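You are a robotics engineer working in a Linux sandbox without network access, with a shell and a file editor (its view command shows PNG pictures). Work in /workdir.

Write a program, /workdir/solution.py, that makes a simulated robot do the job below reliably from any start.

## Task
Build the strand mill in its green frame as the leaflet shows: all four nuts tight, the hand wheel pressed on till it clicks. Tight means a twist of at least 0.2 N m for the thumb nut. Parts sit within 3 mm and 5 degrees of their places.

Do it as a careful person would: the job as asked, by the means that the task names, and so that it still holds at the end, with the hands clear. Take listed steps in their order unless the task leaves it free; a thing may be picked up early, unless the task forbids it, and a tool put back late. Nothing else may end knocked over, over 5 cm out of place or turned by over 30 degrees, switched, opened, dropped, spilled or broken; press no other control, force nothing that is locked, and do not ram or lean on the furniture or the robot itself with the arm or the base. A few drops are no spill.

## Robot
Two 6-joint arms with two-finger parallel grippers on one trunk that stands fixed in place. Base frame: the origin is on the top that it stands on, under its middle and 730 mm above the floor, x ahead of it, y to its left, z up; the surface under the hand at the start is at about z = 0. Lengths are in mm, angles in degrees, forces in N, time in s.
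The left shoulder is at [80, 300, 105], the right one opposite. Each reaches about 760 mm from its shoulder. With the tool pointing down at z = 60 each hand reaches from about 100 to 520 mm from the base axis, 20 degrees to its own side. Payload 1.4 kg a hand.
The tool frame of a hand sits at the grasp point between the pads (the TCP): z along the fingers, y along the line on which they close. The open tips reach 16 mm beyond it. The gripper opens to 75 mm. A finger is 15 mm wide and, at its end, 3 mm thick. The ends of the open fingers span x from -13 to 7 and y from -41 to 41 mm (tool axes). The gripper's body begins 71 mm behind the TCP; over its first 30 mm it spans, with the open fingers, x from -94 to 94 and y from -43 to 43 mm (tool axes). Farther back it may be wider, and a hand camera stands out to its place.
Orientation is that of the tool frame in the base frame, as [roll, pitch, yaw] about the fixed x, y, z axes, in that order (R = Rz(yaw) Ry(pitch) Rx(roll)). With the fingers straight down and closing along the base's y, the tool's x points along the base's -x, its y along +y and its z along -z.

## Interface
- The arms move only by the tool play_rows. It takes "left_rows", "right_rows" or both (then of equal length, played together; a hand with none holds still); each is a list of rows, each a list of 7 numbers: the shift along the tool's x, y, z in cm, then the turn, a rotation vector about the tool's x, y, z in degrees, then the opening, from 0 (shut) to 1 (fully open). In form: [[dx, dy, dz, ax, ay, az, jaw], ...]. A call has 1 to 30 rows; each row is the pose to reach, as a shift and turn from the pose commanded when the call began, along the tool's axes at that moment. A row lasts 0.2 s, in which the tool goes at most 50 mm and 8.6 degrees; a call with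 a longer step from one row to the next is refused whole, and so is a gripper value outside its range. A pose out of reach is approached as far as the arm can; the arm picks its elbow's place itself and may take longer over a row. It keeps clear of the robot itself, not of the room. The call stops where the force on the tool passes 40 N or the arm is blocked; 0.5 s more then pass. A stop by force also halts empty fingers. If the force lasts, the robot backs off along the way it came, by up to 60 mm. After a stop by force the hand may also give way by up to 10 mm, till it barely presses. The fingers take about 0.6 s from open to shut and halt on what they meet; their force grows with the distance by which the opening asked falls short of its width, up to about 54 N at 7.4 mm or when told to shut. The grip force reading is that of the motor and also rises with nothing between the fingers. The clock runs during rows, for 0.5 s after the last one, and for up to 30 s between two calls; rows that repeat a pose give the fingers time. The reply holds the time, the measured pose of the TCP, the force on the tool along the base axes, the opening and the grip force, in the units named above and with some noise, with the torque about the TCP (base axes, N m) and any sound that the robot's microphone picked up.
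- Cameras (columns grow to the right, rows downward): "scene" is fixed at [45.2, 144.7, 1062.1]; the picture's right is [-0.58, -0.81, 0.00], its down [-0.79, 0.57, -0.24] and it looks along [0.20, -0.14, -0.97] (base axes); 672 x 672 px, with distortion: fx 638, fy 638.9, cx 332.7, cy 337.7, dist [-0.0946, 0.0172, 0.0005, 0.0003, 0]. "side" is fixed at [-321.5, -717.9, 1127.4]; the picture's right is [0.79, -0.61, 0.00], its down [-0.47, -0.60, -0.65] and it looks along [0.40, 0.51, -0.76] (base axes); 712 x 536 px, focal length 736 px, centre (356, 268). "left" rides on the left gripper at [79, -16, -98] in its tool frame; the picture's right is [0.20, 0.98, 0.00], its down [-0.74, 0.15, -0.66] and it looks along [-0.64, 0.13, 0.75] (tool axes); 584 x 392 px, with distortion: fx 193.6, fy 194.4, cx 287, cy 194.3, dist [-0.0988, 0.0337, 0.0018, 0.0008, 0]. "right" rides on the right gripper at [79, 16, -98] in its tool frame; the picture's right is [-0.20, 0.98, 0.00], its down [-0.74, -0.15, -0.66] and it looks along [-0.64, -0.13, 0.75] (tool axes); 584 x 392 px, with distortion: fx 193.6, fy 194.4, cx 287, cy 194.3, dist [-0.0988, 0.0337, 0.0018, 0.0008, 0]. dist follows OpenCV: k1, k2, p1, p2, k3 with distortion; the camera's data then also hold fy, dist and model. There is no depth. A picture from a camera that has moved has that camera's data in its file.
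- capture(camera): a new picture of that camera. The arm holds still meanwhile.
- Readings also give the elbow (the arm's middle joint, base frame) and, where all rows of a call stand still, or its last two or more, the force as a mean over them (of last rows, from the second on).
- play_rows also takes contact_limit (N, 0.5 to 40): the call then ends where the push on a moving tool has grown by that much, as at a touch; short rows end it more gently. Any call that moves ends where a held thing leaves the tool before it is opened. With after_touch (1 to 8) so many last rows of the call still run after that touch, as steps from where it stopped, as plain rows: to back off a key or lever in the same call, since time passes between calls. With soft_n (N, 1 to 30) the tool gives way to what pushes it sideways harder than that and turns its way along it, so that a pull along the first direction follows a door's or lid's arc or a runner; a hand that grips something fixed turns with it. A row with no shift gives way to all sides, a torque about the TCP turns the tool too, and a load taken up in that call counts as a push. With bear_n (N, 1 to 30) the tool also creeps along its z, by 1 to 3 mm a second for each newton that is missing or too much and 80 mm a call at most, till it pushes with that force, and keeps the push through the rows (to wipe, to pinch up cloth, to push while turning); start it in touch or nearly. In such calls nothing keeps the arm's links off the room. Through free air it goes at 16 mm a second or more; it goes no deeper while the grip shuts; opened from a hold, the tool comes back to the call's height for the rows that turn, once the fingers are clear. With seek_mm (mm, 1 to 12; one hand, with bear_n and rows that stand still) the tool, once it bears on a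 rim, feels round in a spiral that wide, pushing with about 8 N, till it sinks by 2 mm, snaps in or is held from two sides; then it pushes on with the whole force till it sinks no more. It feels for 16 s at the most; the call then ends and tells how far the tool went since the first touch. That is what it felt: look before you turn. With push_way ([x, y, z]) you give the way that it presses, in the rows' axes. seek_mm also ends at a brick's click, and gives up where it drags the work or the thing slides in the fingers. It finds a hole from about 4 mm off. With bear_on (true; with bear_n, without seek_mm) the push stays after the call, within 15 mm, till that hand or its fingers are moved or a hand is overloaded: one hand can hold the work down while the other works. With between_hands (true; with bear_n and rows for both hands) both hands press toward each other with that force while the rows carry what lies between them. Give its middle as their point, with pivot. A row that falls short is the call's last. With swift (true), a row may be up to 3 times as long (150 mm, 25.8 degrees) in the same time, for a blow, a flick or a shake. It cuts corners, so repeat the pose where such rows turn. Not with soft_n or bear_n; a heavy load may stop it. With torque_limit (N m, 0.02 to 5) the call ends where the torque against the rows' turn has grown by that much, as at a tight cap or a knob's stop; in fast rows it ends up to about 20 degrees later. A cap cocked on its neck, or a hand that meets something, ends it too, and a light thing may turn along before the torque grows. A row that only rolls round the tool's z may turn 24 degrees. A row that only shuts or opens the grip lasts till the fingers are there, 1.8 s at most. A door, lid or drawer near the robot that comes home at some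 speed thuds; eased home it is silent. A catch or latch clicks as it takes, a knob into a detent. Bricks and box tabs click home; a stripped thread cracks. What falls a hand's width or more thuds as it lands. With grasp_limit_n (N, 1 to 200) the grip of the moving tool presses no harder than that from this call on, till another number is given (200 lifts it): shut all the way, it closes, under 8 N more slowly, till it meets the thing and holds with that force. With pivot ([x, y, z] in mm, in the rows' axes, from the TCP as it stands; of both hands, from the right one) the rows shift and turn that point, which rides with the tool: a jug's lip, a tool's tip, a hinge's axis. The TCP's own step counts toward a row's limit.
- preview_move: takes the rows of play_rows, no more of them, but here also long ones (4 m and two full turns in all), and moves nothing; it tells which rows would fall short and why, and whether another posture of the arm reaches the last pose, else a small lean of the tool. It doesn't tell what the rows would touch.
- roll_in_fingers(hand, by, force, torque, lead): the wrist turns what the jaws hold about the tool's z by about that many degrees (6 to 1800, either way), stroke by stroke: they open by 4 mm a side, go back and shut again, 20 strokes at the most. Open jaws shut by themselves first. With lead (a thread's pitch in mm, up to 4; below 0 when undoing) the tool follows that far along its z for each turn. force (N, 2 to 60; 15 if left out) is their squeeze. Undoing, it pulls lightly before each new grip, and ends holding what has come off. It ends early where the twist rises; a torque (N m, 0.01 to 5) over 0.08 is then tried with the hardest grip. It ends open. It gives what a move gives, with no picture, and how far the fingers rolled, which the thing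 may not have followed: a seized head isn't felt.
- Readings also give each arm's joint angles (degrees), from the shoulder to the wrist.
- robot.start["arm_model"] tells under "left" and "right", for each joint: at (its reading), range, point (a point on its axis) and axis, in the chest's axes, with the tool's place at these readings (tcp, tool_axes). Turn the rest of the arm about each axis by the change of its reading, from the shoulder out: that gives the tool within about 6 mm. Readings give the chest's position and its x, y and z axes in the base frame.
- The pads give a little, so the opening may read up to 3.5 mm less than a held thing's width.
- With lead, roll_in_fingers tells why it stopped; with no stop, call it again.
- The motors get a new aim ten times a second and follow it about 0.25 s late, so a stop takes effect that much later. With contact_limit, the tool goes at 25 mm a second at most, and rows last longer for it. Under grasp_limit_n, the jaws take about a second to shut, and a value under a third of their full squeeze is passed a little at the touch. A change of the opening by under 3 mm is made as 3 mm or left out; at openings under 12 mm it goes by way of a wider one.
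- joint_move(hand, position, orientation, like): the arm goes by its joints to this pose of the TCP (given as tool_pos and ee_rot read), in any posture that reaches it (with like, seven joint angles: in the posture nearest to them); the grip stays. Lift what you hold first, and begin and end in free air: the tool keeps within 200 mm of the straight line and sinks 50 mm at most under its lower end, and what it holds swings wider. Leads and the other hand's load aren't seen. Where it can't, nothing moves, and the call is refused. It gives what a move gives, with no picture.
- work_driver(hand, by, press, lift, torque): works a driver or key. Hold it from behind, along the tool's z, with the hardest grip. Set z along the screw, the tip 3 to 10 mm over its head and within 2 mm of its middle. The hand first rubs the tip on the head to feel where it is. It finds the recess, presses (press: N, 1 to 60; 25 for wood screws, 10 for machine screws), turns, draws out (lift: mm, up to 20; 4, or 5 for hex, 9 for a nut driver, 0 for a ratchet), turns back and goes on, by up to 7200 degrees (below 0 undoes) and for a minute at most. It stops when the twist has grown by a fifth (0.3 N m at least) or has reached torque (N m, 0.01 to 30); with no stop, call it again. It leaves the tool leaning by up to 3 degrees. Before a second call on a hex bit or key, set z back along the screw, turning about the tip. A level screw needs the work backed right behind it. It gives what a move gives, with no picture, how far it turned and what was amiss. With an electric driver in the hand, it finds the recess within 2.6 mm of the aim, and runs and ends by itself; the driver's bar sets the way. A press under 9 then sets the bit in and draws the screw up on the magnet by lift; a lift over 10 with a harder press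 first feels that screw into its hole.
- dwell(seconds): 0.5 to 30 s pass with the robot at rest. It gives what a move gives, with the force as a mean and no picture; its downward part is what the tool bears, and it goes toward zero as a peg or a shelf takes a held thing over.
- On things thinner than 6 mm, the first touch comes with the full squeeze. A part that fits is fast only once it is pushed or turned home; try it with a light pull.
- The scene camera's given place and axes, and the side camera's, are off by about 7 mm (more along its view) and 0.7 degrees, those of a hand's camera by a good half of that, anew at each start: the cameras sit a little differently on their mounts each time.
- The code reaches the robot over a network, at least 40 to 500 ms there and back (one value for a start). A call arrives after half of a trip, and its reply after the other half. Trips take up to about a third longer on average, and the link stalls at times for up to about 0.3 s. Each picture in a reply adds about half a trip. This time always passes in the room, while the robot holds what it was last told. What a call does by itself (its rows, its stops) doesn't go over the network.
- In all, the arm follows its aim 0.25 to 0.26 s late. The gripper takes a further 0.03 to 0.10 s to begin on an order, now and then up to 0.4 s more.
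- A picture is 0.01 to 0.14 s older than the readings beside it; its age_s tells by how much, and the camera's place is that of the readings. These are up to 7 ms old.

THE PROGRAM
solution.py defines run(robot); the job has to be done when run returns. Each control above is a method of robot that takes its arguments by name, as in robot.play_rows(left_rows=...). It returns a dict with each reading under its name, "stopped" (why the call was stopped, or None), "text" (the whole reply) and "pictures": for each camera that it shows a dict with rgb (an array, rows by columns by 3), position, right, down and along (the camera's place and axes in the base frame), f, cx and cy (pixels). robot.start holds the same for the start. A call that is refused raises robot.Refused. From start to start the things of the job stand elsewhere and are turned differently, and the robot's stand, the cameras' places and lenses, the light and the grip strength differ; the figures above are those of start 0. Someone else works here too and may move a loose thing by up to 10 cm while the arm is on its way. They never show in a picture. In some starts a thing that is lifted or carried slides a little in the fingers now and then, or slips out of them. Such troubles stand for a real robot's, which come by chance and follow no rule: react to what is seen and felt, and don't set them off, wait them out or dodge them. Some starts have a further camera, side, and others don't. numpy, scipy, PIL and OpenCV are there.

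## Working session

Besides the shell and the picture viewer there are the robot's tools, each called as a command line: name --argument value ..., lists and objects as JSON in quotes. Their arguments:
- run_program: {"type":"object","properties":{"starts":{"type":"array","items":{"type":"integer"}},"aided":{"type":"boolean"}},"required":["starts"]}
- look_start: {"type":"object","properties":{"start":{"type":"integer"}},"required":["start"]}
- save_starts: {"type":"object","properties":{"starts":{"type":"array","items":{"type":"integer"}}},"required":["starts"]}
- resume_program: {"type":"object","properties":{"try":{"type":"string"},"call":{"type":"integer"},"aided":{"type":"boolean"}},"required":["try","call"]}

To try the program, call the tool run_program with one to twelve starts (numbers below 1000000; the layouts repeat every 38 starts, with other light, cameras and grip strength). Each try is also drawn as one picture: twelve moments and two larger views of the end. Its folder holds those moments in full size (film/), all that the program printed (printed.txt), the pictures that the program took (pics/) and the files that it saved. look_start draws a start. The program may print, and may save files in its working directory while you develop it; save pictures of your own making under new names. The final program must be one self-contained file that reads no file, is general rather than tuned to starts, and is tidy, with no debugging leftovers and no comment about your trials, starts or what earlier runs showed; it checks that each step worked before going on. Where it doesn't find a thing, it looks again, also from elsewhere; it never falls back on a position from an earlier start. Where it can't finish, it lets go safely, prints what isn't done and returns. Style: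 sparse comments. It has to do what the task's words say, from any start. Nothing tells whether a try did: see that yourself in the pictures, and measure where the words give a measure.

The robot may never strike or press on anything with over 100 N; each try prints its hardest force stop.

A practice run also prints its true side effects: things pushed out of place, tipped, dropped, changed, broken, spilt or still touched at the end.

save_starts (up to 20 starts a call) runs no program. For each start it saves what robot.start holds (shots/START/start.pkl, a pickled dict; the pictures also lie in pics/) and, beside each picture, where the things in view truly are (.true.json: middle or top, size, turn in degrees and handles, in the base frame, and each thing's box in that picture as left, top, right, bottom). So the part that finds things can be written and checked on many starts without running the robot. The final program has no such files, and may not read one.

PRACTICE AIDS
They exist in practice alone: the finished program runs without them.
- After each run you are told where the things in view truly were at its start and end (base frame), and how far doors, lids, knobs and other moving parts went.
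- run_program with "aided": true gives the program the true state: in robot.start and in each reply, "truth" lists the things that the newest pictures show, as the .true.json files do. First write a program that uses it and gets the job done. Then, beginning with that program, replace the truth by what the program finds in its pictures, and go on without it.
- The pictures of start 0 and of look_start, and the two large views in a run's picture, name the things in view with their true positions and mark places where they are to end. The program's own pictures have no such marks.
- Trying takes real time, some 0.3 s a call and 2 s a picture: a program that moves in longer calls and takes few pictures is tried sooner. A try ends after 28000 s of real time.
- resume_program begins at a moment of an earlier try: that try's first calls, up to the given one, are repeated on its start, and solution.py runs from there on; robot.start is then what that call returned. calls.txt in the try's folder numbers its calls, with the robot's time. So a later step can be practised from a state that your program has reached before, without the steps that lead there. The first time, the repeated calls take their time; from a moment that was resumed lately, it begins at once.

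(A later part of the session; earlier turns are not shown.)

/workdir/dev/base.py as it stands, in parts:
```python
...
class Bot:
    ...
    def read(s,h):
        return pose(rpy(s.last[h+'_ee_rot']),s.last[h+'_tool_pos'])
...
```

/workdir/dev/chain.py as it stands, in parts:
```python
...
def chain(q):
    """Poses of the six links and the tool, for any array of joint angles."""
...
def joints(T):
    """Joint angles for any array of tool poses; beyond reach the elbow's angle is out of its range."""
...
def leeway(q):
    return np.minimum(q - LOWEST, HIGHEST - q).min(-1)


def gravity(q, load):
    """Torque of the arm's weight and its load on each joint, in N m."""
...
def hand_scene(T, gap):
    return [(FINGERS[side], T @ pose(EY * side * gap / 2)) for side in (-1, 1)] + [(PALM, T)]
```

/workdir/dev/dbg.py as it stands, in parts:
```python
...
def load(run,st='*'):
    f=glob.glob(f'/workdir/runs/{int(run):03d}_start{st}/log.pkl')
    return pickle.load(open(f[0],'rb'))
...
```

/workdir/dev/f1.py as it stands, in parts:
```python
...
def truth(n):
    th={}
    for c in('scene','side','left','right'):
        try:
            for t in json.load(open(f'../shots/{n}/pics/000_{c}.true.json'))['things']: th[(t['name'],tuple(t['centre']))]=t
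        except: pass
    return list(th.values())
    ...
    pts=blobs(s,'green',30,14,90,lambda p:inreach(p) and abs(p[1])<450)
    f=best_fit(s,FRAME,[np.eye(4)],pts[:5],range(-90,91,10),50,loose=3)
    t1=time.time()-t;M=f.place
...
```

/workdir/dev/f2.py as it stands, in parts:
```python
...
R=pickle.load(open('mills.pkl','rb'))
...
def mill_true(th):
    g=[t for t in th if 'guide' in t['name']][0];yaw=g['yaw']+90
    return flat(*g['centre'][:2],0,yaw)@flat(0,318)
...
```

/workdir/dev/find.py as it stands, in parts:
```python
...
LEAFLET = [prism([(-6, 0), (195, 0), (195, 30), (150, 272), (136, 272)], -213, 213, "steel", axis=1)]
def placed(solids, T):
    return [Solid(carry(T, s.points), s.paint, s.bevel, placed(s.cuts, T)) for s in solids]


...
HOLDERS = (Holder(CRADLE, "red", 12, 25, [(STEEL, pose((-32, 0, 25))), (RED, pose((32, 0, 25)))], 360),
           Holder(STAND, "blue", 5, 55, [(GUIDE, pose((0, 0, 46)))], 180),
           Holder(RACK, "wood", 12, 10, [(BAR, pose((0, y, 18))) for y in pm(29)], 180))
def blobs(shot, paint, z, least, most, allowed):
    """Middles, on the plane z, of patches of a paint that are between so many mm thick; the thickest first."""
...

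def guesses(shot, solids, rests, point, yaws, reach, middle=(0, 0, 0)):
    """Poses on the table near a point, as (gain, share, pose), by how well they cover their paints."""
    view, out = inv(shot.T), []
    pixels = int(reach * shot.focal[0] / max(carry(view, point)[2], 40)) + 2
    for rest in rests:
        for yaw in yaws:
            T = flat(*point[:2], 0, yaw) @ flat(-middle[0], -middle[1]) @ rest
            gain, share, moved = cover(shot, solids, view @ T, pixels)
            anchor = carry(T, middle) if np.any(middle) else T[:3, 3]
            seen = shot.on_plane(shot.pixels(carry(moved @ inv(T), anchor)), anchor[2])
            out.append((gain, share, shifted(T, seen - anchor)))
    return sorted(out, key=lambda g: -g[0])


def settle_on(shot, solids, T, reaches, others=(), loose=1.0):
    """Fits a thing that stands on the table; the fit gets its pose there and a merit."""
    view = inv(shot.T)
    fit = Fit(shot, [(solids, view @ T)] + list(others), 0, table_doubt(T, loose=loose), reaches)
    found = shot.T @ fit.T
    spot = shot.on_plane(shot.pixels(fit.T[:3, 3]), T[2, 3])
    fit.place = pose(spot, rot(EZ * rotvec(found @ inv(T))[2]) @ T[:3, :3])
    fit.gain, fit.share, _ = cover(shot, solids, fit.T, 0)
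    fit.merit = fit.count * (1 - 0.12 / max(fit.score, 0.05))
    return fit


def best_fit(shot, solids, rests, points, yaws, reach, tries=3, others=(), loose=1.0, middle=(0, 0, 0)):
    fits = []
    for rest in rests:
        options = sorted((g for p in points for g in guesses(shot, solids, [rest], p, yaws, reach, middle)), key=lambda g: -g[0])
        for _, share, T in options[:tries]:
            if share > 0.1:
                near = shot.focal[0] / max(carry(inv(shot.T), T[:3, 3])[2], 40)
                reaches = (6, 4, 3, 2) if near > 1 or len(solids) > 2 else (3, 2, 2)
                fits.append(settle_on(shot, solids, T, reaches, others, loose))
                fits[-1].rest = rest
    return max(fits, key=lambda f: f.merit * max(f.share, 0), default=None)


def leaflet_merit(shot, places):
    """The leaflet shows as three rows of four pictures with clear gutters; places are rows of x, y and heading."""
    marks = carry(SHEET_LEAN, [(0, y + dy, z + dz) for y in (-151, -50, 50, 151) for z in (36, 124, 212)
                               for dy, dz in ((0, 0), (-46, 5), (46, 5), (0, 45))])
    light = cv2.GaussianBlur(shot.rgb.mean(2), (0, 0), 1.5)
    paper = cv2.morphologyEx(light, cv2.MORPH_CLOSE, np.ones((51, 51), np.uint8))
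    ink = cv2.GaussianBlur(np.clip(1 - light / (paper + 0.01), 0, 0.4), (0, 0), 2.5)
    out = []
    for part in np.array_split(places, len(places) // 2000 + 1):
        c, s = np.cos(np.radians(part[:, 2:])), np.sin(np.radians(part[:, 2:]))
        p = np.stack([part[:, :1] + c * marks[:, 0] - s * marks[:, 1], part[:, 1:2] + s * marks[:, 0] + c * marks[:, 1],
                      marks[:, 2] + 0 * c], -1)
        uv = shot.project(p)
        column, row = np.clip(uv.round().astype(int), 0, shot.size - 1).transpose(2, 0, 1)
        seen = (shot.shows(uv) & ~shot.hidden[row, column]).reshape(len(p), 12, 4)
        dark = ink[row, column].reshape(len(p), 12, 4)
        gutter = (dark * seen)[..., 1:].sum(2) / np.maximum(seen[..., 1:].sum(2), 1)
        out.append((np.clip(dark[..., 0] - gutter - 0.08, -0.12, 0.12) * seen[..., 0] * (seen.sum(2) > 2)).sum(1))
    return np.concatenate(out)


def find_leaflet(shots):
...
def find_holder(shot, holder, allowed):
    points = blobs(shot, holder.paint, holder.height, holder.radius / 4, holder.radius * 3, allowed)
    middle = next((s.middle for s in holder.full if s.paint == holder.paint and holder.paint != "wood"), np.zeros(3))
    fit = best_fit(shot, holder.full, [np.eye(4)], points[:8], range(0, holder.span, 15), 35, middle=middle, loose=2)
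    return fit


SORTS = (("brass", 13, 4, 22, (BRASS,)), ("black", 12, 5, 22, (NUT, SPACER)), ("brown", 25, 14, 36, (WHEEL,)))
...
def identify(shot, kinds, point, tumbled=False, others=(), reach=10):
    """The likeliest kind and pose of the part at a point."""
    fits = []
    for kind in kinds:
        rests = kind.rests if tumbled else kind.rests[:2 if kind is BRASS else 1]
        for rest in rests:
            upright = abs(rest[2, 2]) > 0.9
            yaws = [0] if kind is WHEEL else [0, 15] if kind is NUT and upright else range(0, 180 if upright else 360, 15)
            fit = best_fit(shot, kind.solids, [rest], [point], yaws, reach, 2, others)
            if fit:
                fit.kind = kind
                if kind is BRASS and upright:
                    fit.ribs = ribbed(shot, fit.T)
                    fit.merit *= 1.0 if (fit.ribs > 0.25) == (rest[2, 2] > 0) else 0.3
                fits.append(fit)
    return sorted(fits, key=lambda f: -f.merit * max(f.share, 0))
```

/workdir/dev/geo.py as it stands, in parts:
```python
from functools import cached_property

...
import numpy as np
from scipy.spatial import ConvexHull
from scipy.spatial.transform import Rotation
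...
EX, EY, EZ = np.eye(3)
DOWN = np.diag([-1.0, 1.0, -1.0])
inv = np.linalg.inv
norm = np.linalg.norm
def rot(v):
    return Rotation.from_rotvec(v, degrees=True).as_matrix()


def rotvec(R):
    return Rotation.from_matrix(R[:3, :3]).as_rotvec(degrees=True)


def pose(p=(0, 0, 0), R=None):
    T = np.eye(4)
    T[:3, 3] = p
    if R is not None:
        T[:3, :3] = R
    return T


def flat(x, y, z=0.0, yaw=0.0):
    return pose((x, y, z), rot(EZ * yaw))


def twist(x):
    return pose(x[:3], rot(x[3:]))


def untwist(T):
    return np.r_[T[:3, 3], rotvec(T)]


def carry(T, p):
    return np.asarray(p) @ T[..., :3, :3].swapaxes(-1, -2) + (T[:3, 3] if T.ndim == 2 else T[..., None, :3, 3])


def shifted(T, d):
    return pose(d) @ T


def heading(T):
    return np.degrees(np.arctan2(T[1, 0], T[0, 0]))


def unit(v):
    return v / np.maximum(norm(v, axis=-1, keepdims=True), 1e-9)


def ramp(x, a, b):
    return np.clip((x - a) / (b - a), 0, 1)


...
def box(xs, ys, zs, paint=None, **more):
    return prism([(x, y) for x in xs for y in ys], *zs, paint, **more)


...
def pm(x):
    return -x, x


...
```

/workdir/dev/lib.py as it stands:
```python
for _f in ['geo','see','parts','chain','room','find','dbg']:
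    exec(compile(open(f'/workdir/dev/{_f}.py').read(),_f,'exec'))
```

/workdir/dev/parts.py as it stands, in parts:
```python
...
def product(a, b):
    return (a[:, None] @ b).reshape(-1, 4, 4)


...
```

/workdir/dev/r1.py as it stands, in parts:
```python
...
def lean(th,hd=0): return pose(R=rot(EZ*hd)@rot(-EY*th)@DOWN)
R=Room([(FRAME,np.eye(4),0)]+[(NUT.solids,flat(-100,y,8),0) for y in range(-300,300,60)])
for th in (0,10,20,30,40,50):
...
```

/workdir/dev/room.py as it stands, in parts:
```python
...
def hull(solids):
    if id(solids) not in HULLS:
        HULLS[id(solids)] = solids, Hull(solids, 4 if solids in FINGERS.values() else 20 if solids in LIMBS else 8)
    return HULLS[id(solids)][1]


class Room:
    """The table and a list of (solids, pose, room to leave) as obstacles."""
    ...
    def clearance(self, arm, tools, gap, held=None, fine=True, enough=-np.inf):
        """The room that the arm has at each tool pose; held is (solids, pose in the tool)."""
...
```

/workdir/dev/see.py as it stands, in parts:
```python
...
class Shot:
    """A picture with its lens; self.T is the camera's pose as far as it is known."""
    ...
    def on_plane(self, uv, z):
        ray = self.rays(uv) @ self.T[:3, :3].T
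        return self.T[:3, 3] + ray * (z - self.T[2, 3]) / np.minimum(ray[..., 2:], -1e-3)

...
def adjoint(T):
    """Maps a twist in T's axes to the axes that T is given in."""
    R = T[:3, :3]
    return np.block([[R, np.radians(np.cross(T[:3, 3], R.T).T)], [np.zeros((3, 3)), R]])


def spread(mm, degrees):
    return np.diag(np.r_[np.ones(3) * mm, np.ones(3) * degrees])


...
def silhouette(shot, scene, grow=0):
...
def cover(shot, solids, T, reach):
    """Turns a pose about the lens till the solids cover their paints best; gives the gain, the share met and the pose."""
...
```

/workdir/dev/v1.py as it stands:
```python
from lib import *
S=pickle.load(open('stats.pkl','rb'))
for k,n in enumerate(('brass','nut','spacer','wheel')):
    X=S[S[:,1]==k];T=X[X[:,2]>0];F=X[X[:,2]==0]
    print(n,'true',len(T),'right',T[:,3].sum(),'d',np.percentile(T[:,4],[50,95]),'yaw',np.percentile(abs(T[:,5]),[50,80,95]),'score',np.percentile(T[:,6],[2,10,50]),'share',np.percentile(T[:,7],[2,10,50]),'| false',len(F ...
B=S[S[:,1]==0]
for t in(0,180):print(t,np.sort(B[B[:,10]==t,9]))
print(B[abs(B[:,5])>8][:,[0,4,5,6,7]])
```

```bash
cd /workdir/dev; python3 - <<'E'
s=open('find.py').read()
a=s.index('def best_fit');b=s.index('def leaflet_merit')
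s=s[:a]+'''def best_fit(shot, solids, rest, points, yaws, reach, tries=3, others=(), loose=1.0, middle=(0, 0, 0)):
    starts = []
    for _, share, T in sorted((g for p in points for g in guesses(shot, solids, rest, p, yaws, reach, middle)),
                              key=lambda g: -g[0]):
        if share > 0.05 and len(starts) < tries and all(
                norm(T[:3, 3] - S[:3, 3]) > 25 or 20 < norm(rotvec(T @ inv(S))) % 180 < 160 or yaws[-1] > 180
                and norm(rotvec(T @ inv(S))) > 20 for S in starts):
            starts.append(T)
    near = starts and shot.focal[0] > norm(starts[0][:3, 3] - shot.T[:3, 3])
    reaches = (6, 4, 3, 2) if near or len(solids) > 2 else (3, 2, 2)
    fits = [settle_on(shot, solids, T, reaches, others, loose) for T in starts]
    return max(fits, key=lambda f: f.merit, default=None)


'''+s[b:]
a=s.index('def guesses');b=s.index('def settle_on')
s=s[:a]+'''def guesses(shot, solids, rest, point, yaws, reach, middle):
    """Poses on the table near a point, as (gain, share, pose), by how well they cover their paints."""
    view = inv(shot.T)
    pixels = int(reach * shot.focal[0] / max(carry(view, point)[2], 40)) + 2
    for yaw in yaws:
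        T = flat(*point[:2], 0, yaw) @ flat(-middle[0], -middle[1]) @ rest
        gain, share, moved = cover(shot, solids, view @ T, pixels)
        anchor = carry(T, middle)
        yield gain, share, shifted(T, shot.on_plane(shot.pixels(carry(moved, middle)), anchor[2]) - anchor)


'''+s[b:]
s=s.replace("fit.merit = fit.count * (1 - 0.12 / max(fit.score, 0.05))","fit.merit = fit.count * (1 - 0.12 / max(fit.score, 0.12)) * ramp(fit.share, 0, 0.15)")
s=s.replace("best_fit(shot, holder.full, [np.eye(4)],","best_fit(shot, holder.full, np.eye(4),")
s=s.replace("fit = best_fit(shot, kind.solids, [rest], [point], yaws, reach, 2, others)","fit = best_fit(shot, kind.solids, rest, [point], yaws, reach, 3, others)")
s=s.replace("fit.kind = kind\n","fit.kind, fit.rest = kind, rest\n")
s=s.replace("key=lambda f: -f.merit * max(f.share, 0))","key=lambda f: -f.merit)")
open('find.py','w').write(s)
s=open('f1.py').read().replace("FRAME,[np.eye(4)]","FRAME,np.eye(4)");open('f1.py','w').write(s)
E
python3 f2.py | cut -c1-110 | awk 'NR%8==1'; python3 v1.py | grep -v '^0 \|^180 \|^ 0'
cat > arm.py <<'E'

# ---------------------------------------------------------------- one arm

class Trouble(Exception):
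    """A step did not go as it should."""


class Arm:
    """Moves an arm in the mill's axes, and learns from its pictures how the hand differs from its readings."""

    # Doubt in: the foot, the hand on its flange, what is left over nearby; per joint offset, sag, gain and play.
    DOUBT = np.array([(16, 16, 6, 0.8, 0.8, 1.5), (1.5, 1.5, 1.5, 0.4, 0.4, 0.7), (0.5, 0.5, 0.5, 0.15, 0.15, 0.15),
                      (1, 2, 2, 2, 2, 2), (0, 0.25, 0.3, 0.4, 1.5, 0), (0.2, 1, 0.4, 0.4, 1, 0.2),
                      (0.04, 0.02, 0.02, 0.02, 0.04, 0.02)], float).ravel()
    USUAL = np.array([0, 10, 0, -30, 0, 0.0])

    def __init__(self, robot, name):
        self.robot, self.name, self.side = robot, name, 1 if name == "left" else -1
        x, y, _ = np.add(robot.start["arm_model"][name]["point"][0], robot.start["chest position"])
        self.base = self.origin = flat(x, y)
        self.x, self.P = np.zeros(42), np.diag(self.DOUBT ** 2)
        self.x[[36, 40]] = -0.07
        self.q, self.play, self.trim = None, np.zeros(6), np.zeros(6)
        self.part = self.grip = None
        self.note(robot.start)
        self.aim, self.jaw = self.read, self.gap
        shot = Shot(robot.start["pictures"][name])
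        self.lens = self.listed_lens = inv(self.read) @ shot.T
        self.find_fingers(shot)

    def find_fingers(self, shot):
        T = inv(self.lens)
        scene = [(placed(FINGERS[-1][:3], pose(-EY * self.gap / 2)) + placed(FINGERS[1][:3], pose(EY * self.gap / 2)), T),
                 ([box((-94, 4), pm(60), (-101, -60), "finger")], T)]
        fit = Fit(shot, scene, 0, adjoint(self.listed_lens) @ spread(4, 0.4), (16, 10, 6, 4, 3, 2, 2), inv(self.listed_lens))
        print(self.name, 'fingers %.2f' % fit.score, inv(fit.T)[:3, 3] - self.listed_lens[:3, 3])  #D
        if fit.score > 0.3:
            self.lens = inv(fit.T)

    def note(self, reply):
        self.reply, self.gap = reply, reply[self.name + "_finger_gap"]
        self.force = np.array(reply.get(self.name + "_mean force", reply[self.name + "_ft_force"]), float)
        turned = Rotation.from_euler("xyz", reply[self.name + "_ee_rot"], degrees=True).as_matrix()
        self.moved_to(pose(reply[self.name + "_tool_pos"], turned))

    def moved_to(self, read):
        q = joints(inv(self.base) @ read)
        if self.q is not None:
            step = q - self.q
            self.play = np.clip(self.play + np.sign(step) * np.maximum(np.abs(step) - 0.06, 0) / 0.08, -1, 1)
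            keep = np.ones(42)
            keep[12:18] = np.exp(-norm(step) / 25)
            self.x *= keep
            self.P = self.P * np.outer(keep, keep) + np.diag((1 - keep ** 2) * self.DOUBT ** 2)
        self.read, self.q = read, q

    def bend(self, q, x):
        """What to add to read joint angles."""
        offset, sag, gain, play = np.moveaxis(x[..., 18:].reshape(*x.shape[:-1], 4, 6), -2, 0)
        torque = gravity(q, self.part.kind.mass if self.part else 0) - (0, 6.5, 4.5, 0.3, 0, 0)
        return offset + sag * torque + gain * np.radians(q - self.USUAL) + play * self.play

    def tool_for(self, x):
        return self.origin @ twist(x[..., :6]) @ chain(self.q + self.bend(self.q, x))[..., 6, :, :] @ twist(
            x[..., 6:12] + x[..., 12:18])

    @property
    def tool(self):
        return self.tool_for(self.x)

    @property
    def foot(self):
        return self.origin @ twist(self.x[:6])

    def solve(self, tools, rough=False):
        """The readings at which the hand would truly be in these poses."""
        true = joints(inv(self.foot) @ tools @ inv(twist(self.x[6:12] + self.x[12:18])))
        if rough:
            return true - self.x[18:24] - self.x[30:36] * np.radians(true - self.USUAL)
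        return true - self.bend(true - self.bend(true, self.x), self.x)

    def body(self):
        links = self.foot @ chain(joints(inv(self.foot) @ self.tool))
        return [(LIMBS[k], links[k]) for k in range(5)] + hand_scene(links[6], self.gap) + [(WRIST, links[6])]

    def run(self, qs, jaws=None, **options):
        """Plays one row for each set of joint angles."""
        jaws = np.full(len(qs), self.jaw) if jaws is None else jaws
        poses = self.base @ chain(np.clip(qs, LOWEST - (0, 20, 10, 0, 0, 0) + 0.3, HIGHEST - 0.3))[:, 6]
        for k in range(0, len(poses), 30):
            steps = untwist(inv(self.aim) @ poses[k:k + 30]) * (0.1, 0.1, 0.1, 1, 1, 1)
            rows = np.c_[steps, np.clip(np.array(jaws[k:k + 30]) / 75, 0, 1)]
            self.note(self.robot.play_rows(**{self.name + "_rows": rows.tolist()}, **options))
            self.aim, self.jaw = poses[k:k + 30][-1], jaws[k:k + 30][-1]
            if self.reply["stopped"]:
                self.aim, self.trim = self.read, np.zeros(6)
                return self.reply["stopped"]

    def follow(self, qs, pace=42, **options):
        """Goes along a line of joint angles at so many mm a row, and more gently near its ends."""
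        qs = np.vstack([joints(inv(self.base) @ self.aim), qs])
        qs = np.vstack([np.linspace(a, b, int(np.abs(b - a).max()) + 2)[1:] for a, b in zip(qs, qs[1:])])
        tools = chain(np.vstack([joints(inv(self.base) @ self.aim), qs]))[:, 6]
        steps = untwist(inv(tools[:-1]) @ tools[1:])
        length, angle = norm(steps[:, :3], axis=1), norm(steps[:, 3:], axis=1)
        gone = np.cumsum(length + angle)
        speed = np.minimum(pace, 6 + 0.7 * np.minimum(gone, gone[-1] - gone))
        clock = np.r_[0, np.cumsum(np.maximum(length / speed, angle / np.minimum(8, speed / 2)) + 1e-6)]
        ticks = np.linspace(0, clock[-1], int(clock[-1]) + 2)[1:]
        qs = np.vstack([joints(inv(self.base) @ self.aim), qs])
        rows = np.column_stack([np.interp(ticks, clock, column) for column in qs.T])
        return self.run(np.vstack([rows, rows[-1]]), **options)

    def slide(self, goal, pace=20, **options):
        """Moves the hand straight to a pose."""
        start = self.tool
        step = untwist(inv(start) @ goal)
        shares = np.linspace(0, 1, int(norm(step) / 8) + 2)[1:, None]
        return self.follow(self.solve(start @ twist(step * shares)) + self.trim, pace, **options)

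    def reach(self, goal, within=1.0, tries=4, pace=20):
        """Slides to a pose and makes up for what the joints lack."""
        for k in range(tries):
            stopped = self.slide(goal, pace)
            if stopped:
                raise Trouble(f"the {self.name} arm was stopped: {stopped}")
            miss = untwist(inv(goal) @ self.tool)
            if max(norm(miss[:3]), norm(miss[3:]) * 0.7) < within or k == tries - 1:
                return miss
            self.trim = np.clip(self.trim + 0.7 * (self.solve(goal) - self.q), -3, 3)

    def set_jaw(self, gap, rows=2, **options):
        return self.run(np.tile(joints(inv(self.base) @ self.aim), (rows, 1)), np.full(rows, float(gap)), **options)

    def look(self):
        shot = Shot(self.robot.capture(camera=self.name)["pictures"][self.name])
        self.moved_to(shot.T @ inv(self.listed_lens))
        shot.T = self.tool @ self.lens
        return shot

    def in_view(self, held=True):
        """What of the hand, and in it, the camera sees."""
        T = inv(self.lens)
        return hand_scene(T, self.gap) + ([(self.part.kind.solids, T @ self.grip)] if self.part and held else [])

    def sight(self, shot, solids, T, others, reaches, free=np.zeros((6, 1)), start=None, least=0.3):
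        """Fits a thing, free to have the given twists, and learns from it; the fit gets the thing's pose."""
        def seen(x, at):
            return inv(self.tool_for(x) @ self.lens) @ at

        expected = seen(self.x, T)
        H = untwist(inv(expected) @ seen(self.x + 0.01 * np.eye(42), T)).T / 0.01
        noise = spread(0.25, 0.08) ** 2
        S = H @ self.P @ H.T + free @ free.T + noise
        fit = Fit(shot, [(solids, expected if start is None else start)] + list(others), 0,
                  np.linalg.cholesky(S), reaches, expected)
        fit.place, fit.good = shot.T @ fit.T, fit.score > least and fit.count > 12 and fit.surprise < 9
        if fit.good:
            pull, x = np.zeros(6), self.x
            for _ in range(3):
                fit.place = T @ twist(free @ free.T @ pull)
                pull += np.linalg.solve(S, untwist(inv(seen(x, fit.place)) @ fit.T) - noise @ pull)
                x = self.x + self.P @ H.T @ pull
            info = fit.info * min(1, 80 / fit.count)
            gain = self.P @ H.T
            self.x, self.P = x, self.P - gain @ info @ inv(np.eye(6) + S @ info) @ gain.T
            self.P = (self.P + self.P.T) / 2
            shot.T = self.tool @ self.lens
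        return fit
E
python3 - <<'E'
g=open('/workdir/dev/geo.py').read()
g=g.replace("""def twist(x):
    return pose(x[:3], rot(x[3:]))
""","""def twist(x):
    T = np.tile(np.eye(4), x.shape[:-1] + (1, 1))
    T[..., :3, :3], T[..., :3, 3] = rot(x[..., 3:]), x[..., :3]
    return T
""").replace("return np.r_[T[:3, 3], rotvec(T)]","return np.concatenate([T[..., :3, 3], rotvec(T)], -1)").replace("Rotation.from_matrix(R[:3, :3])","Rotation.from_matrix(R[..., :3, :3])")
open('/workdir/dev/geo.py','w').write(g)
E
python3 -c "
from lib import *
print(gravity(np.array([0,10,0,-30,0,0.]),0),gravity(np.array([0,40,-30,-30,0,0.]),0))"
```

```text
0  -50  333    0 0.39 0.66| none   29 -184    0 0.47 0.80| 9 2.0
8  -51  334   -0 0.36 0.53|   -0 -318    0 0.76 0.25|   30 -184    0 0.58 0.89| 11 2.3
17  -50  334    0 0.36 0.31|   -1 -318   -0 0.70 0.53|   30 -184    0 0.49 0.75| 10 3.1
25 none none   30 -184   -0 0.60 0.80| 9 1.6
33 none   -0 -318    1 0.66 0.58|   30 -184   -0 0.59 0.85| 9 1.7
brass true 136 right 133.0 d [2.82 4.65] yaw [ 0.72  2.41 79.63] score [0.24 0.37 0.57] share [0.13 0.19 0.29] | false 1 [0.14 0.14 0.14] [-0. -0. -0.]
nut true 132 right 132.0 d [1.9  2.74] yaw [44.5  72.69 82.81] score [0.64 0.78 0.88] share [0.37 0.52 0.66] | false 45 [0.1  0.3  0.45] [0.19 0.47 0.68]
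spacer true 66 right 66.0 d [2.52 3.87] yaw [0.34 0.65 1.02] score [0.63 0.78 0.89] share [0.19 0.4  0.57] | false 120 [0.3  0.42 0.64] [0.35 0.66 0.81]
wheel true 29 right 29.0 d [1.68 3.41] yaw [54.77 75.42 86.68] score [0.68 0.72 0.81] share [0.48 0.65 0.77] | false 0
[[  0.     8.43  86.42   0.29   0.21]
 [  4.     2.96  79.37   0.26   0.18]
 [ 20.     2.24 -89.32   0.25   0.38]
 [ 21.     5.54  86.5    0.24   0.21]
 [ 23.     5.34  89.76   0.27   0.34]
 [ 32.     2.95  80.41   0.23   0.32]
 [ 33.     0.94  68.1    0.23   0.27]
 [ 34.     4.42  89.28   0.21   0.36]
 [ 38.     8.06  89.28   0.44   0.14]]
[0.   7.03 5.57 0.51 0.   0.  ] [ 0.   10.98  5.57  0.51  0.    0.  ]
```

```bash
cd /workdir/dev; sed -i 's/yaws, reach, 3, others)/yaws, reach, 5, others)/' find.py; sed -i 's/(0, 6.5, 4.5, 0.3, 0, 0)/(0, 8, 5.5, 0.3, 0, 0)/' arm.py
cat > bench.py <<'E'

# ---------------------------------------------------------------- what is where

KIT = {BRASS: 4, SPACER: 2, NUT: 4, WHEEL: 1}


class Part:
    def __init__(self, kind, T, holder=None, merit=0.0):
        self.kind, self.T, self.holder, self.merit = kind, T, holder, merit
        self.state = "loose"


def lean(heading_, forward):
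    return rot(EZ * heading_) @ rot(-EY * forward) @ DOWN


def posture_cost(q):
    room = leeway(q)
    return np.where(room > 3.5, (np.maximum(14 - room, 0) / 4) ** 2, np.inf)


class Bench:
    """The arms, what stands on the table, and ways round it."""

    def __init__(self, robot):
        self.robot = robot
        self.arms = [Arm(robot, name) for name in ("left", "right")]
        self.parts, self.holders, self.shots = [], {}, []
        self.leaflet = self.overhead = None
        self.margin = 25.0
        self.random = np.random.default_rng(0)

    def robot_items(self, but=None):
        centre = np.mean([arm.foot @ inv(arm.base) for arm in self.arms], 0)
        items = [(MAST, flat(*centre[:2, 3], 0, heading(centre)))]
        items += [(FOOT, flat(*arm.foot[:2, 3], 0, heading(arm.foot))) for arm in self.arms]
        return items + [item for arm in self.arms if arm is not but for item in arm.body()]

    def things(self, but=()):
        items = [(holder.solids, T) for holder, T in self.holders.items()]
        return items + [(p.kind.solids, p.T) for p in self.parts if p.state != "held" and p not in but]

    def room(self, arm, but=()):
        items = [(solids, T, 0.0) for solids, T in [(FRAME, np.eye(4))] + self.things(but)]
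        items += [(solids, T, 3.0 + self.margin) for solids, T in self.robot_items(arm)]
        wall = ([box((90, 300), pm(330), (0, 270))], np.eye(4), 0.0)
        return Room(items + [wall if self.leaflet is None else (LEAFLET, self.leaflet, 8.0 + self.margin)])

    def around(self, shot, but=(), frame=True):
        """The things that may hide others in a shot."""
        view = inv(shot.T)
        return [(solids, view @ T) for solids, T in [(FRAME, np.eye(4))] * frame + self.things(but)]

    def hide(self, shot, arm=None):
        view = inv(shot.T)
        shot.hidden |= silhouette(shot, [(solids, view @ T) for solids, T in self.robot_items(arm)], 3)
        if arm:
            body = [box((-94, 8), pm(75), (-130, -55), "finger")]
            shot.hidden |= silhouette(shot, arm.in_view() + [(body, inv(arm.lens))], 2)
        return shot

    def in_reach(self, p):
        near = min(norm(p[:2] - arm.foot[:2, 3]) for arm in self.arms)
        at = carry(self.arms[0].base @ inv(self.arms[0].foot), p)
        return near < 680 and at[0] > -70 and abs(at[1]) < 720

    # ------------------------------------------------------------ getting about

    def travel(self, arm, goal, jaw=None):
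        """Takes the hand, and what it holds, round everything to a pose."""
        jaw = arm.jaw if jaw is None else jaw
        gap, held = max(arm.gap, jaw), arm.part and (arm.part.kind.solids, arm.grip)
        room, foot = self.room(arm), arm.foot
        ends = np.array([arm.tool, goal])
        slack = room.clearance(arm, ends, gap, held, fine=False)
        nodes = list(joints(inv(foot) @ ends))
        for T, q in zip(ends, nodes[:2]):
            nodes += [joints(inv(foot) @ shifted(T, EZ * dz)) for dz in (20, 45, 80)]
            nodes += [joints(inv(foot) @ T @ pose(-EZ * dz)) for dz in (30, 70)]
            nodes += [q - (0, back, 0, 0, 0, 0) for back in (10, 20, 35)]
            nodes += [(q[0], -25, 0, -15, 0, roll) for roll in (0, q[5])]

        def line(a, b):
            return np.linspace(a, b, int(np.abs((b - a) * (2, 2, 1.5, 1, 1, 0.6)).max() / 3.5) + 2)

        def free(a, b, wide):
            tools = foot @ chain(line(a, b))[:, 6]
            away = norm(untwist(inv(ends)[:, None] @ tools), axis=2) if False else np.array(
                [norm(untwist(inv(T) @ tools), axis=1) for T in ends])
            need = np.minimum(wide, (slack[:, None] - 1.5 + 0.14 * away).min(0))
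            return (room.clearance(arm, tools, gap, held, False, need) >= need).all()

        for wide in (16, 16, 10, 6):
            nodes = nodes[:2] + [np.array(q, float) for q in nodes[2:] if leeway(np.array(q)) > 6]
            cost = norm((np.array(nodes)[:, None] - np.array(nodes)) * (1.5, 1.5, 1.2, 0.8, 0.8, 0.6), axis=2) + 4
            known = set()
            while True:
                before = dijkstra(cost, indices=1, return_predecessors=True)[1]
                if before[0] < 0:
                    break
                path = [0]
                while path[-1] != 1:
                    path.append(before[path[-1]])
                for a, b in zip(path, path[1:]):
                    if (a, b) not in known and not free(nodes[a], nodes[b], wide):
                        cost[a, b] = cost[b, a] = 0
                        break
                    known.add((a, b))
                else:
                    qs = np.vstack([line(nodes[a], nodes[b])[1:] for a, b in zip(path, path[1:])])
                    arm.jaw = jaw
                    arm.trim *= bool(arm.part)
                    stopped = arm.follow(arm.solve(foot @ chain(qs)[:, 6]) + arm.trim)
                    if stopped:
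                        raise Trouble(f"the {arm.name} arm was stopped on its way: {stopped}")
                    return
            nodes += list(np.array(nodes)[self.random.integers(2, size=24)]
                          + self.random.normal((0, -15, 0, 0, 0, 0), (12, 15, 15, 15, 15, 25), (24, 6)))
        raise Trouble(f"no free way for the {arm.name} arm")

    def park(self, arm):
        q = np.array([62.0 * arm.side, -32, 12, -14, 0, 0])
        if np.abs(arm.q - q).max() > 10:
            self.travel(arm, arm.foot @ chain(q)[6])

    def use(self, arm):
        for other in self.arms:
            if other is not arm:
                self.park(other)

    def viewpoints(self, arm, point, distance, clear=14):
        """Poses, best first and each with its cost, from which the hand's camera sees a point well."""
        bearing = np.degrees(np.arctan2(*(point - arm.foot[:3, 3])[1::-1]))
        ray = unit(np.array([-0.36, 0.1 * arm.side, 1]))
        tools, costs = [], []
        for swing, forward, share in itertools.product(range(-100, 101, 20), range(-10, 51, 10), (0.85, 1, 1.25, 1.6, 2.1)):
            R = lean(bearing + swing, forward)
            tools.append(pose(point - R @ (arm.lens[:3, 3] + ray * distance * share), R))
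            costs.append((swing / 50) ** 2 + ((forward - 10) / 16) ** 2 + (np.log(share) / 0.2) ** 2)
        tools = np.array(tools)
        costs = np.array(costs) + posture_cost(arm.solve(tools, rough=True))
        room, bare = self.room(arm), Room([(FRAME, np.eye(4), 2.0)])
        held = arm.part and (arm.part.kind.solids, arm.grip)
        for k in np.argsort(costs)[:np.isfinite(costs).sum()]:
            eye = carry(tools[k], arm.lens[:3, 3])
            screened = norm(point[:2]) > 40 and hull(FRAME).distance(np.linspace(eye, point, 50), 12) < 10
            if not screened and room.clearance(arm, tools[k], 75, held, False, clear)[0] >= clear:
                yield costs[k], tools[k]

    def look_at(self, arm, point, distance, skip=0):
        for _, T in itertools.islice(self.viewpoints(arm, point, distance, 14 + self.margin), skip, None):
            self.use(arm)
            self.travel(arm, T, None if arm.part else 75)
            return self.hide(arm.look(), arm)

    # ------------------------------------------------------------ looking round

    def sight_frame(self, arm, shot):
        """Sets the arm's calibration by the frame, if a shot shows enough of it."""
        others = arm.in_view() + self.around(shot, frame=False)
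        fit = arm.sight(shot, FRAME, np.eye(4), others, (5, 3, 2, 2), least=0.4) if self.margin < 10 else None
        if fit is None or not fit.good:
            start = cover(shot, FRAME, inv(shot.T), 45 if self.margin > 10 else 15)[2]
            fit = arm.sight(shot, FRAME, np.eye(4), others, (20, 14, 9, 6, 4, 3, 2, 2), start=start, least=0.4)
        print('  frame %s %.2f n%.0f s%.1f' % (arm.name, fit.score, fit.count, fit.surprise), fit.good)  #D
        return fit.good

    def find_mill(self):
        """Lifts the arms out of the way and finds the frame in the scene camera."""
        for arm in self.arms:
            back = min(range(0, 60, 5), key=lambda d: abs(chain(arm.q - (0, d, 0, 0, 0, 0))[6, 2, 3] - 340))
            high = arm.q - (0, back, 0, 0, 0, 0)
            arm.follow([high, (high[0], -35, 0, -14, 0, 0), (62.0 * arm.side, -35, 0, -14, 0, 0)])
        for swing in (62, 100, 20):
            for arm in self.arms:
                arm.follow([(swing * arm.side, -35, 0, -14, 0, 0)])
            shot = self.hide(Shot(self.robot.capture(camera="scene")["pictures"]["scene"]))
            points = blobs(shot, "green", 30, 12, 90, lambda p: self.in_reach(p) and abs(p[1]) < 450)
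            fit = best_fit(shot, FRAME, np.eye(4), points[:6], range(-90, 91, 10), 50, loose=3)
            if fit and fit.score > 0.35:
                for arm in self.arms:
                    arm.origin = inv(fit.place) @ arm.base
                shot.T = self.overhead = inv(fit.T)
                return shot
        raise Trouble("the green frame is not to be seen")

    def spot_leaflet(self):
        T, merit = find_leaflet(self.shots)
        print('leaflet', T[:2, 3], heading(T), merit)  #D
        if merit > 0.55:
            self.leaflet = T

    def spot_things(self, shot):
        """Adds the holders and loose parts in a shot that are not known yet."""
        view, hidden = inv(shot.T), shot.hidden.copy()

        def plain(p):
            return self.in_reach(p) and shot.T[2, 3] - p[2] > 0.42 * norm(shot.T[:3, 3] - p)

        if self.leaflet is not None:
            shot.hidden |= silhouette(shot, [(LEAFLET, view @ self.leaflet)], 2)
        shot.hidden |= silhouette(shot, self.around(shot), 2)
        for holder in HOLDERS:
            fit = holder not in self.holders and find_holder(shot, holder, plain)
            if fit and fit.score > 0.3 and fit.share > 0.3:
                self.holders[holder] = fit.place
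                self.parts += [Part(kind, fit.place @ T, holder) for kind, T in holder.parts]
                shot.hidden |= silhouette(shot, [(holder.full, fit.T)], 3)
                print('holder', holder.paint, fit.place[:2, 3], heading(fit.place), '%.2f %.2f' % (fit.score, fit.share))  #D
        for paint, z, least, most, kinds in SORTS:
            for point in blobs(shot, paint, z, least, most, plain):
                if all(norm(p.T[:2, 3] - point[:2]) > 26 for p in self.parts if p.state == "loose"):
                    for fit in identify(shot, kinds, point, others=self.around(shot))[:1]:
                        if fit.score > (0.2 if paint == "brass" else 0.6) and fit.share > 0.12:
                            self.parts.append(Part(fit.kind, fit.place, merit=fit.score))
                            print('part', fit.kind.name, fit.place[:3, 3], round(heading(fit.place)), fit.place[2, 2], '%.2f' % fit.score)  #D
        shot.hidden = hidden

    def missing(self):
        return [h for h in HOLDERS if h not in self.holders] + [
            kind for kind, count in KIT.items() if sum(p.kind is kind for p in self.parts) < count]

    def sweep(self, enough):
        """Looks over the table with the hands' cameras."""
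        for reach, bearings in ((270, (0, 40, -40, 80, -85)), (450, (0, 30, -30, 60, -60)), (150, (20, -30, 70, -80))):
            for arm, bearing in itertools.product(self.arms, bearings):
                if enough():
                    return
                shot = self.look_at(arm, carry(arm.foot @ flat(0, 0, 0, bearing * arm.side), (reach, 0, 0)), 270)
                if shot:
                    self.spot_things(shot)

    def survey(self):
        self.shots = [self.find_mill()]
        self.spot_leaflet()
        self.spot_things(self.shots[0])
        for margin, distance, skips in ((25, 300, (0,)), (6, 250, (0, 6, 14))):
            self.margin = margin
            for arm in self.arms:
                for skip in skips:
                    shot = self.look_at(arm, np.array([0, 0, 60.0]), distance, skip)
                    if shot and self.sight_frame(arm, shot) and margin < 10:
                        self.shots.append(shot)
        self.margin = 0.0
        self.spot_leaflet()
        for shot in self.shots:
            if self.missing():
                self.spot_things(shot)
        self.sweep(lambda: not self.missing())
E
python3 - <<'E'
s=open('/workdir/dev/bench.py').read()
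s=s.replace("""            away = norm(untwist(inv(ends)[:, None] @ tools), axis=2) if False else np.array(
                [norm(untwist(inv(T) @ tools), axis=1) for T in ends])
""","""            away = np.array([norm(untwist(inv(T) @ tools), axis=1) for T in ends])
""").replace("room, bare = self.room(arm), Room([(FRAME, np.eye(4), 2.0)])","room = self.room(arm)")
open('/workdir/dev/bench.py','w').write(s)
g=open('/workdir/dev/geo.py').read()
g=g.replace("from functools","import itertools\nfrom functools",1).replace("from scipy.spatial import ConvexHull","from scipy.sparse.csgraph import dijkstra\nfrom scipy.spatial import ConvexHull")
open('/workdir/dev/geo.py','w').write(g)
E
cat > plan.py <<'E'

# ---------------------------------------------------------------- choosing how to take a part

class Seat:
    """Where a part belongs: its pose, the way that it goes in, for how many mm, and how far it may slide down alone."""

    def __init__(self, name, kind, T, run, fall=0.0, way=-EZ):
        self.name, self.kind, self.T, self.run, self.fall, self.way = name, kind, T, run, fall, way
        self.part = None

    def out(self, T, distance):
        return shifted(T, -self.way * distance)


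LIFT = 32.0


def tightness(room):
    return np.where(room > 1.2, np.maximum(8 - room, 0) ** 2 / 7, np.inf)


def opening(width):
    return min(75.0, width + 16)


class Ends:
    """The grasps of a part at one end of a move: costs by posture at once, and by room as they are asked for."""

    def __init__(self, arm, room, kind, T, seat=None):
        self.arm, self.room, self.kind, self.seat = arm, room, kind, seat
        self.poses = T @ kind.same
        self.tools = self.poses[:, None] @ kind.grasps
        way = seat.way if seat else -EZ
        marks = (0, seat.run + 4, seat.run + 16) if seat else (0, LIFT)
        self.costs = np.max([posture_cost(arm.solve(shifted(self.tools, -way * d), rough=True)) for d in marks], 0)
        down, ahead = -self.tools[..., 2, 2], -self.tools[..., 2, 0]
        self.costs += np.where(down > 0.2, (np.degrees(np.arccos(np.clip(down, -1, 1))) / 28) ** 2, np.inf)
        self.costs += 8 * ramp(ahead, -0.1, -0.7)
        self.checked, self.falls = np.zeros(self.costs.shape, bool), np.zeros(self.costs.shape)

    def check(self, k, g):
        T, width, seat = self.tools[k, g], self.kind.widths[g], self.seat
        self.checked[k, g] = True
        if not seat:
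            tools = np.array([shifted(T, EZ * z) for z in (1.5, 15, LIFT)])
            self.costs[k, g] += tightness(self.room.clearance(self.arm, tools, opening(width) - 4, enough=1.2).min())
            return
        heights = np.r_[np.arange(0, seat.fall + 1, 3), np.linspace(seat.fall, seat.run + 16, 5)[1:]]
        tools = np.array([seat.out(T, d) for d in heights])
        enough = np.where(heights >= seat.fall, 1.2, -np.inf)
        rooms = np.minimum.accumulate(self.room.clearance(self.arm, tools, width + 5, enough=enough)[::-1])[::-1]
        costs = (tightness(rooms) + heights / 3)[heights <= seat.fall]
        self.costs[k, g] += costs.min()
        self.falls[k, g] = heights[costs.argmin()]


def match(pick, put, budget=np.inf):
    """The cheapest grasp that suits both ends, as (cost, grasp, way of picking, way of putting)."""
    while True:
        total = pick.costs.min(0) + put.costs.min(0) + pick.kind.costs
        g = total.argmin()
        if not total[g] < budget:
            return np.inf, None, None, None
        i, j = pick.costs[:, g].argmin(), put.costs[:, g].argmin()
        if not put.checked[j, g]:
            put.check(j, g)
        elif not pick.checked[i, g]:
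            pick.check(i, g)
        else:
            return total[g], g, i, j


def seats():
    """The leaflet's steps in order, each a list of places to fill."""
    towers = (("left", TOWER_Y), ("right", -TOWER_Y))
    return [
        [Seat(f"lower {n} brass block", BRASS, pose((0, y, 57)), 83, 24) for n, y in towers],
        [Seat("steel roller", STEEL, pose((0, 0, 70)), 72, 9)],
        [Seat(f"{n} spacer block", SPACER, pose((0, y, 85.5)), 57, 12) for n, y in towers],
        [Seat("red roller", RED, pose((0, 0, 101)), 41, 3)],
        [Seat(f"upper {n} brass block", BRASS, pose((0, y, 114), rot(OVER)), 26, 9) for n, y in towers],
        [Seat(f"{n} clamp bar", BAR, pose((0, y, 131)), 19, 6) for n, y in towers],
        [Seat(f"{m} {n} thumb nut", NUT, pose((x, y, 143)), 11) for m, x in (("back", STUD_X), ("front", -STUD_X))
         for n, y in towers],
        [Seat("hand wheel", WHEEL, pose((0, SHAFT_END - 11, 70), rot((90, 0, 0))), 14, way=EY)],
        [Seat("strand guide", GUIDE, pose((POCKET_X, 0, 51)), 21, 6)]]
E
sed -i "s/'find','dbg'/'find','arm','bench','plan','dbg'/" lib.py
cat > p1.py <<'E'
from f2 import *
class FakeRobot: pass
KN={'brass':BRASS,'spacer':SPACER,'steel':STEEL,'red':RED,'clamp':BAR,'nut':NUT,'wheel':WHEEL,'guide':GUIDE}
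def true_parts(th,Mt):
    out=[]
    for x in th:
        k=[v for n,v in KN.items() if n in x['name']][0];c=carry(inv(Mt),np.array(x['centre']));yaw=x['yaw']+90-heading(Mt)
        if k in(STEEL,RED):T=pose((c[0],334,25))
        elif k is WHEEL:T=flat(c[0],c[1],25)
        else:T=flat(*c,yaw)@pose(R=rot(OVER if x['tilt']>120 else UPRIGHT))
        out.append(Part(k,T))
    return out
def fake(n):
    r=FakeRobot();r.start=pickle.load(open(f'../shots/{n}/start.pkl','rb'));b=Bench(r);th=truth(n);Mt=mill_true(th);b.margin=0
    for a in b.arms:a.origin=inv(Mt)@a.base;a.q=np.array([62.0*a.side,-32,12,-14,0,0])
    b.parts=true_parts(th,Mt);b.leaflet=R[n][2] if n!=6 else flat(160,0)
    b.holders={HOLDERS[0]:flat(-50,334),HOLDERS[1]:flat(0,-318),HOLDERS[2]:flat(30,-184)}
    return b
if __name__=='__main__':
  import io,contextlib
  for n in map(int,sys.argv[1:]) if sys.argv[1:] else R:
    with contextlib.redirect_stdout(io.StringIO()): b=fake(n)
    o=[];t=time.time()
    for step in seats():
        while step:
            best=(np.inf,)
            for part in b.parts:
                if part.state!='loose' or part.kind is not step[0].kind or part.kind is BRASS and part.T[2,2]*step[0].T[2,2]<0:continue
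                some=part
                for a in b.arms:
                    room=b.room(a,[part]);pick=Ends(a,room,part.kind,part.T)
                    for seat in step:
                        put=Ends(a,room,part.kind,seat.T,seat);c,g,i,j=match(pick,put,best[0])
                        if c<best[0]:best=(c,part,seat,a,put.falls[j,g],put.tools[j,g])
            if best[0]==np.inf:part,seat=some,step[0];o.append(part.kind.name[:3]+':----')
            else:
                c,part,seat,a,fall,T=best;o.append('%s:%s%.0f'%(part.kind.name[:3],a.name[0].upper(),c)+('/%d'%fall if fall else ''))
            step.remove(seat);part.state='placed';part.T=seat.T
    print(n,*o,'%.0fs'%(time.time()-t),flush=True)
E
python3 p1.py 0 1 3 4 15 19
```

```text
0 bra:R8/18 bra:R9/21 ste:L7/9 spa:R3/3 spa:L5/3 red:L1 bra:R4/6 bra:R5/9 cla:R6/6 cla:R7/6 thu:R5 thu:R5 thu:R9 thu:L10 han:R12 str:R4 6s
1 bra:L9/21 bra:---- ste:L6/3 spa:R3/3 spa:---- red:L1 bra:L5/9 bra:L6/9 cla:R7/6 cla:R9/6 thu:L5 thu:L5 thu:R6 thu:R6 han:R11 str:R4 7s
3 bra:L8/18 bra:L11/18 ste:L6/3 spa:L3/3 spa:L3/3 red:L2 bra:L4/6 bra:L5/9 cla:L6/6 cla:L7/6 thu:L4 thu:L5 thu:L5 thu:L9 han:R11 str:L4 4s
4 bra:L8/18 bra:R11/18 ste:---- spa:L3/3 spa:L3/3 red:L1 bra:L4/6 bra:L5/9 cla:L6/6 cla:L7/6 thu:L4 thu:L7 thu:R9 thu:R9 han:R11 str:R4 5s
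15 bra:L7/9 bra:---- ste:---- spa:R8/6 spa:---- red:L1 bra:L4/6 bra:---- cla:L6/6 cla:L7/6 thu:L4 thu:L5 thu:L5 thu:R13 han:R11 str:L4 8s
19 bra:L8/9 bra:---- ste:---- spa:L3/3 spa:---- red:L1 bra:L4/6 bra:L5/6 cla:L6/6 cla:L7/6 thu:L4 thu:L5 thu:L5 thu:L7 han:R11 str:R4 7s
```

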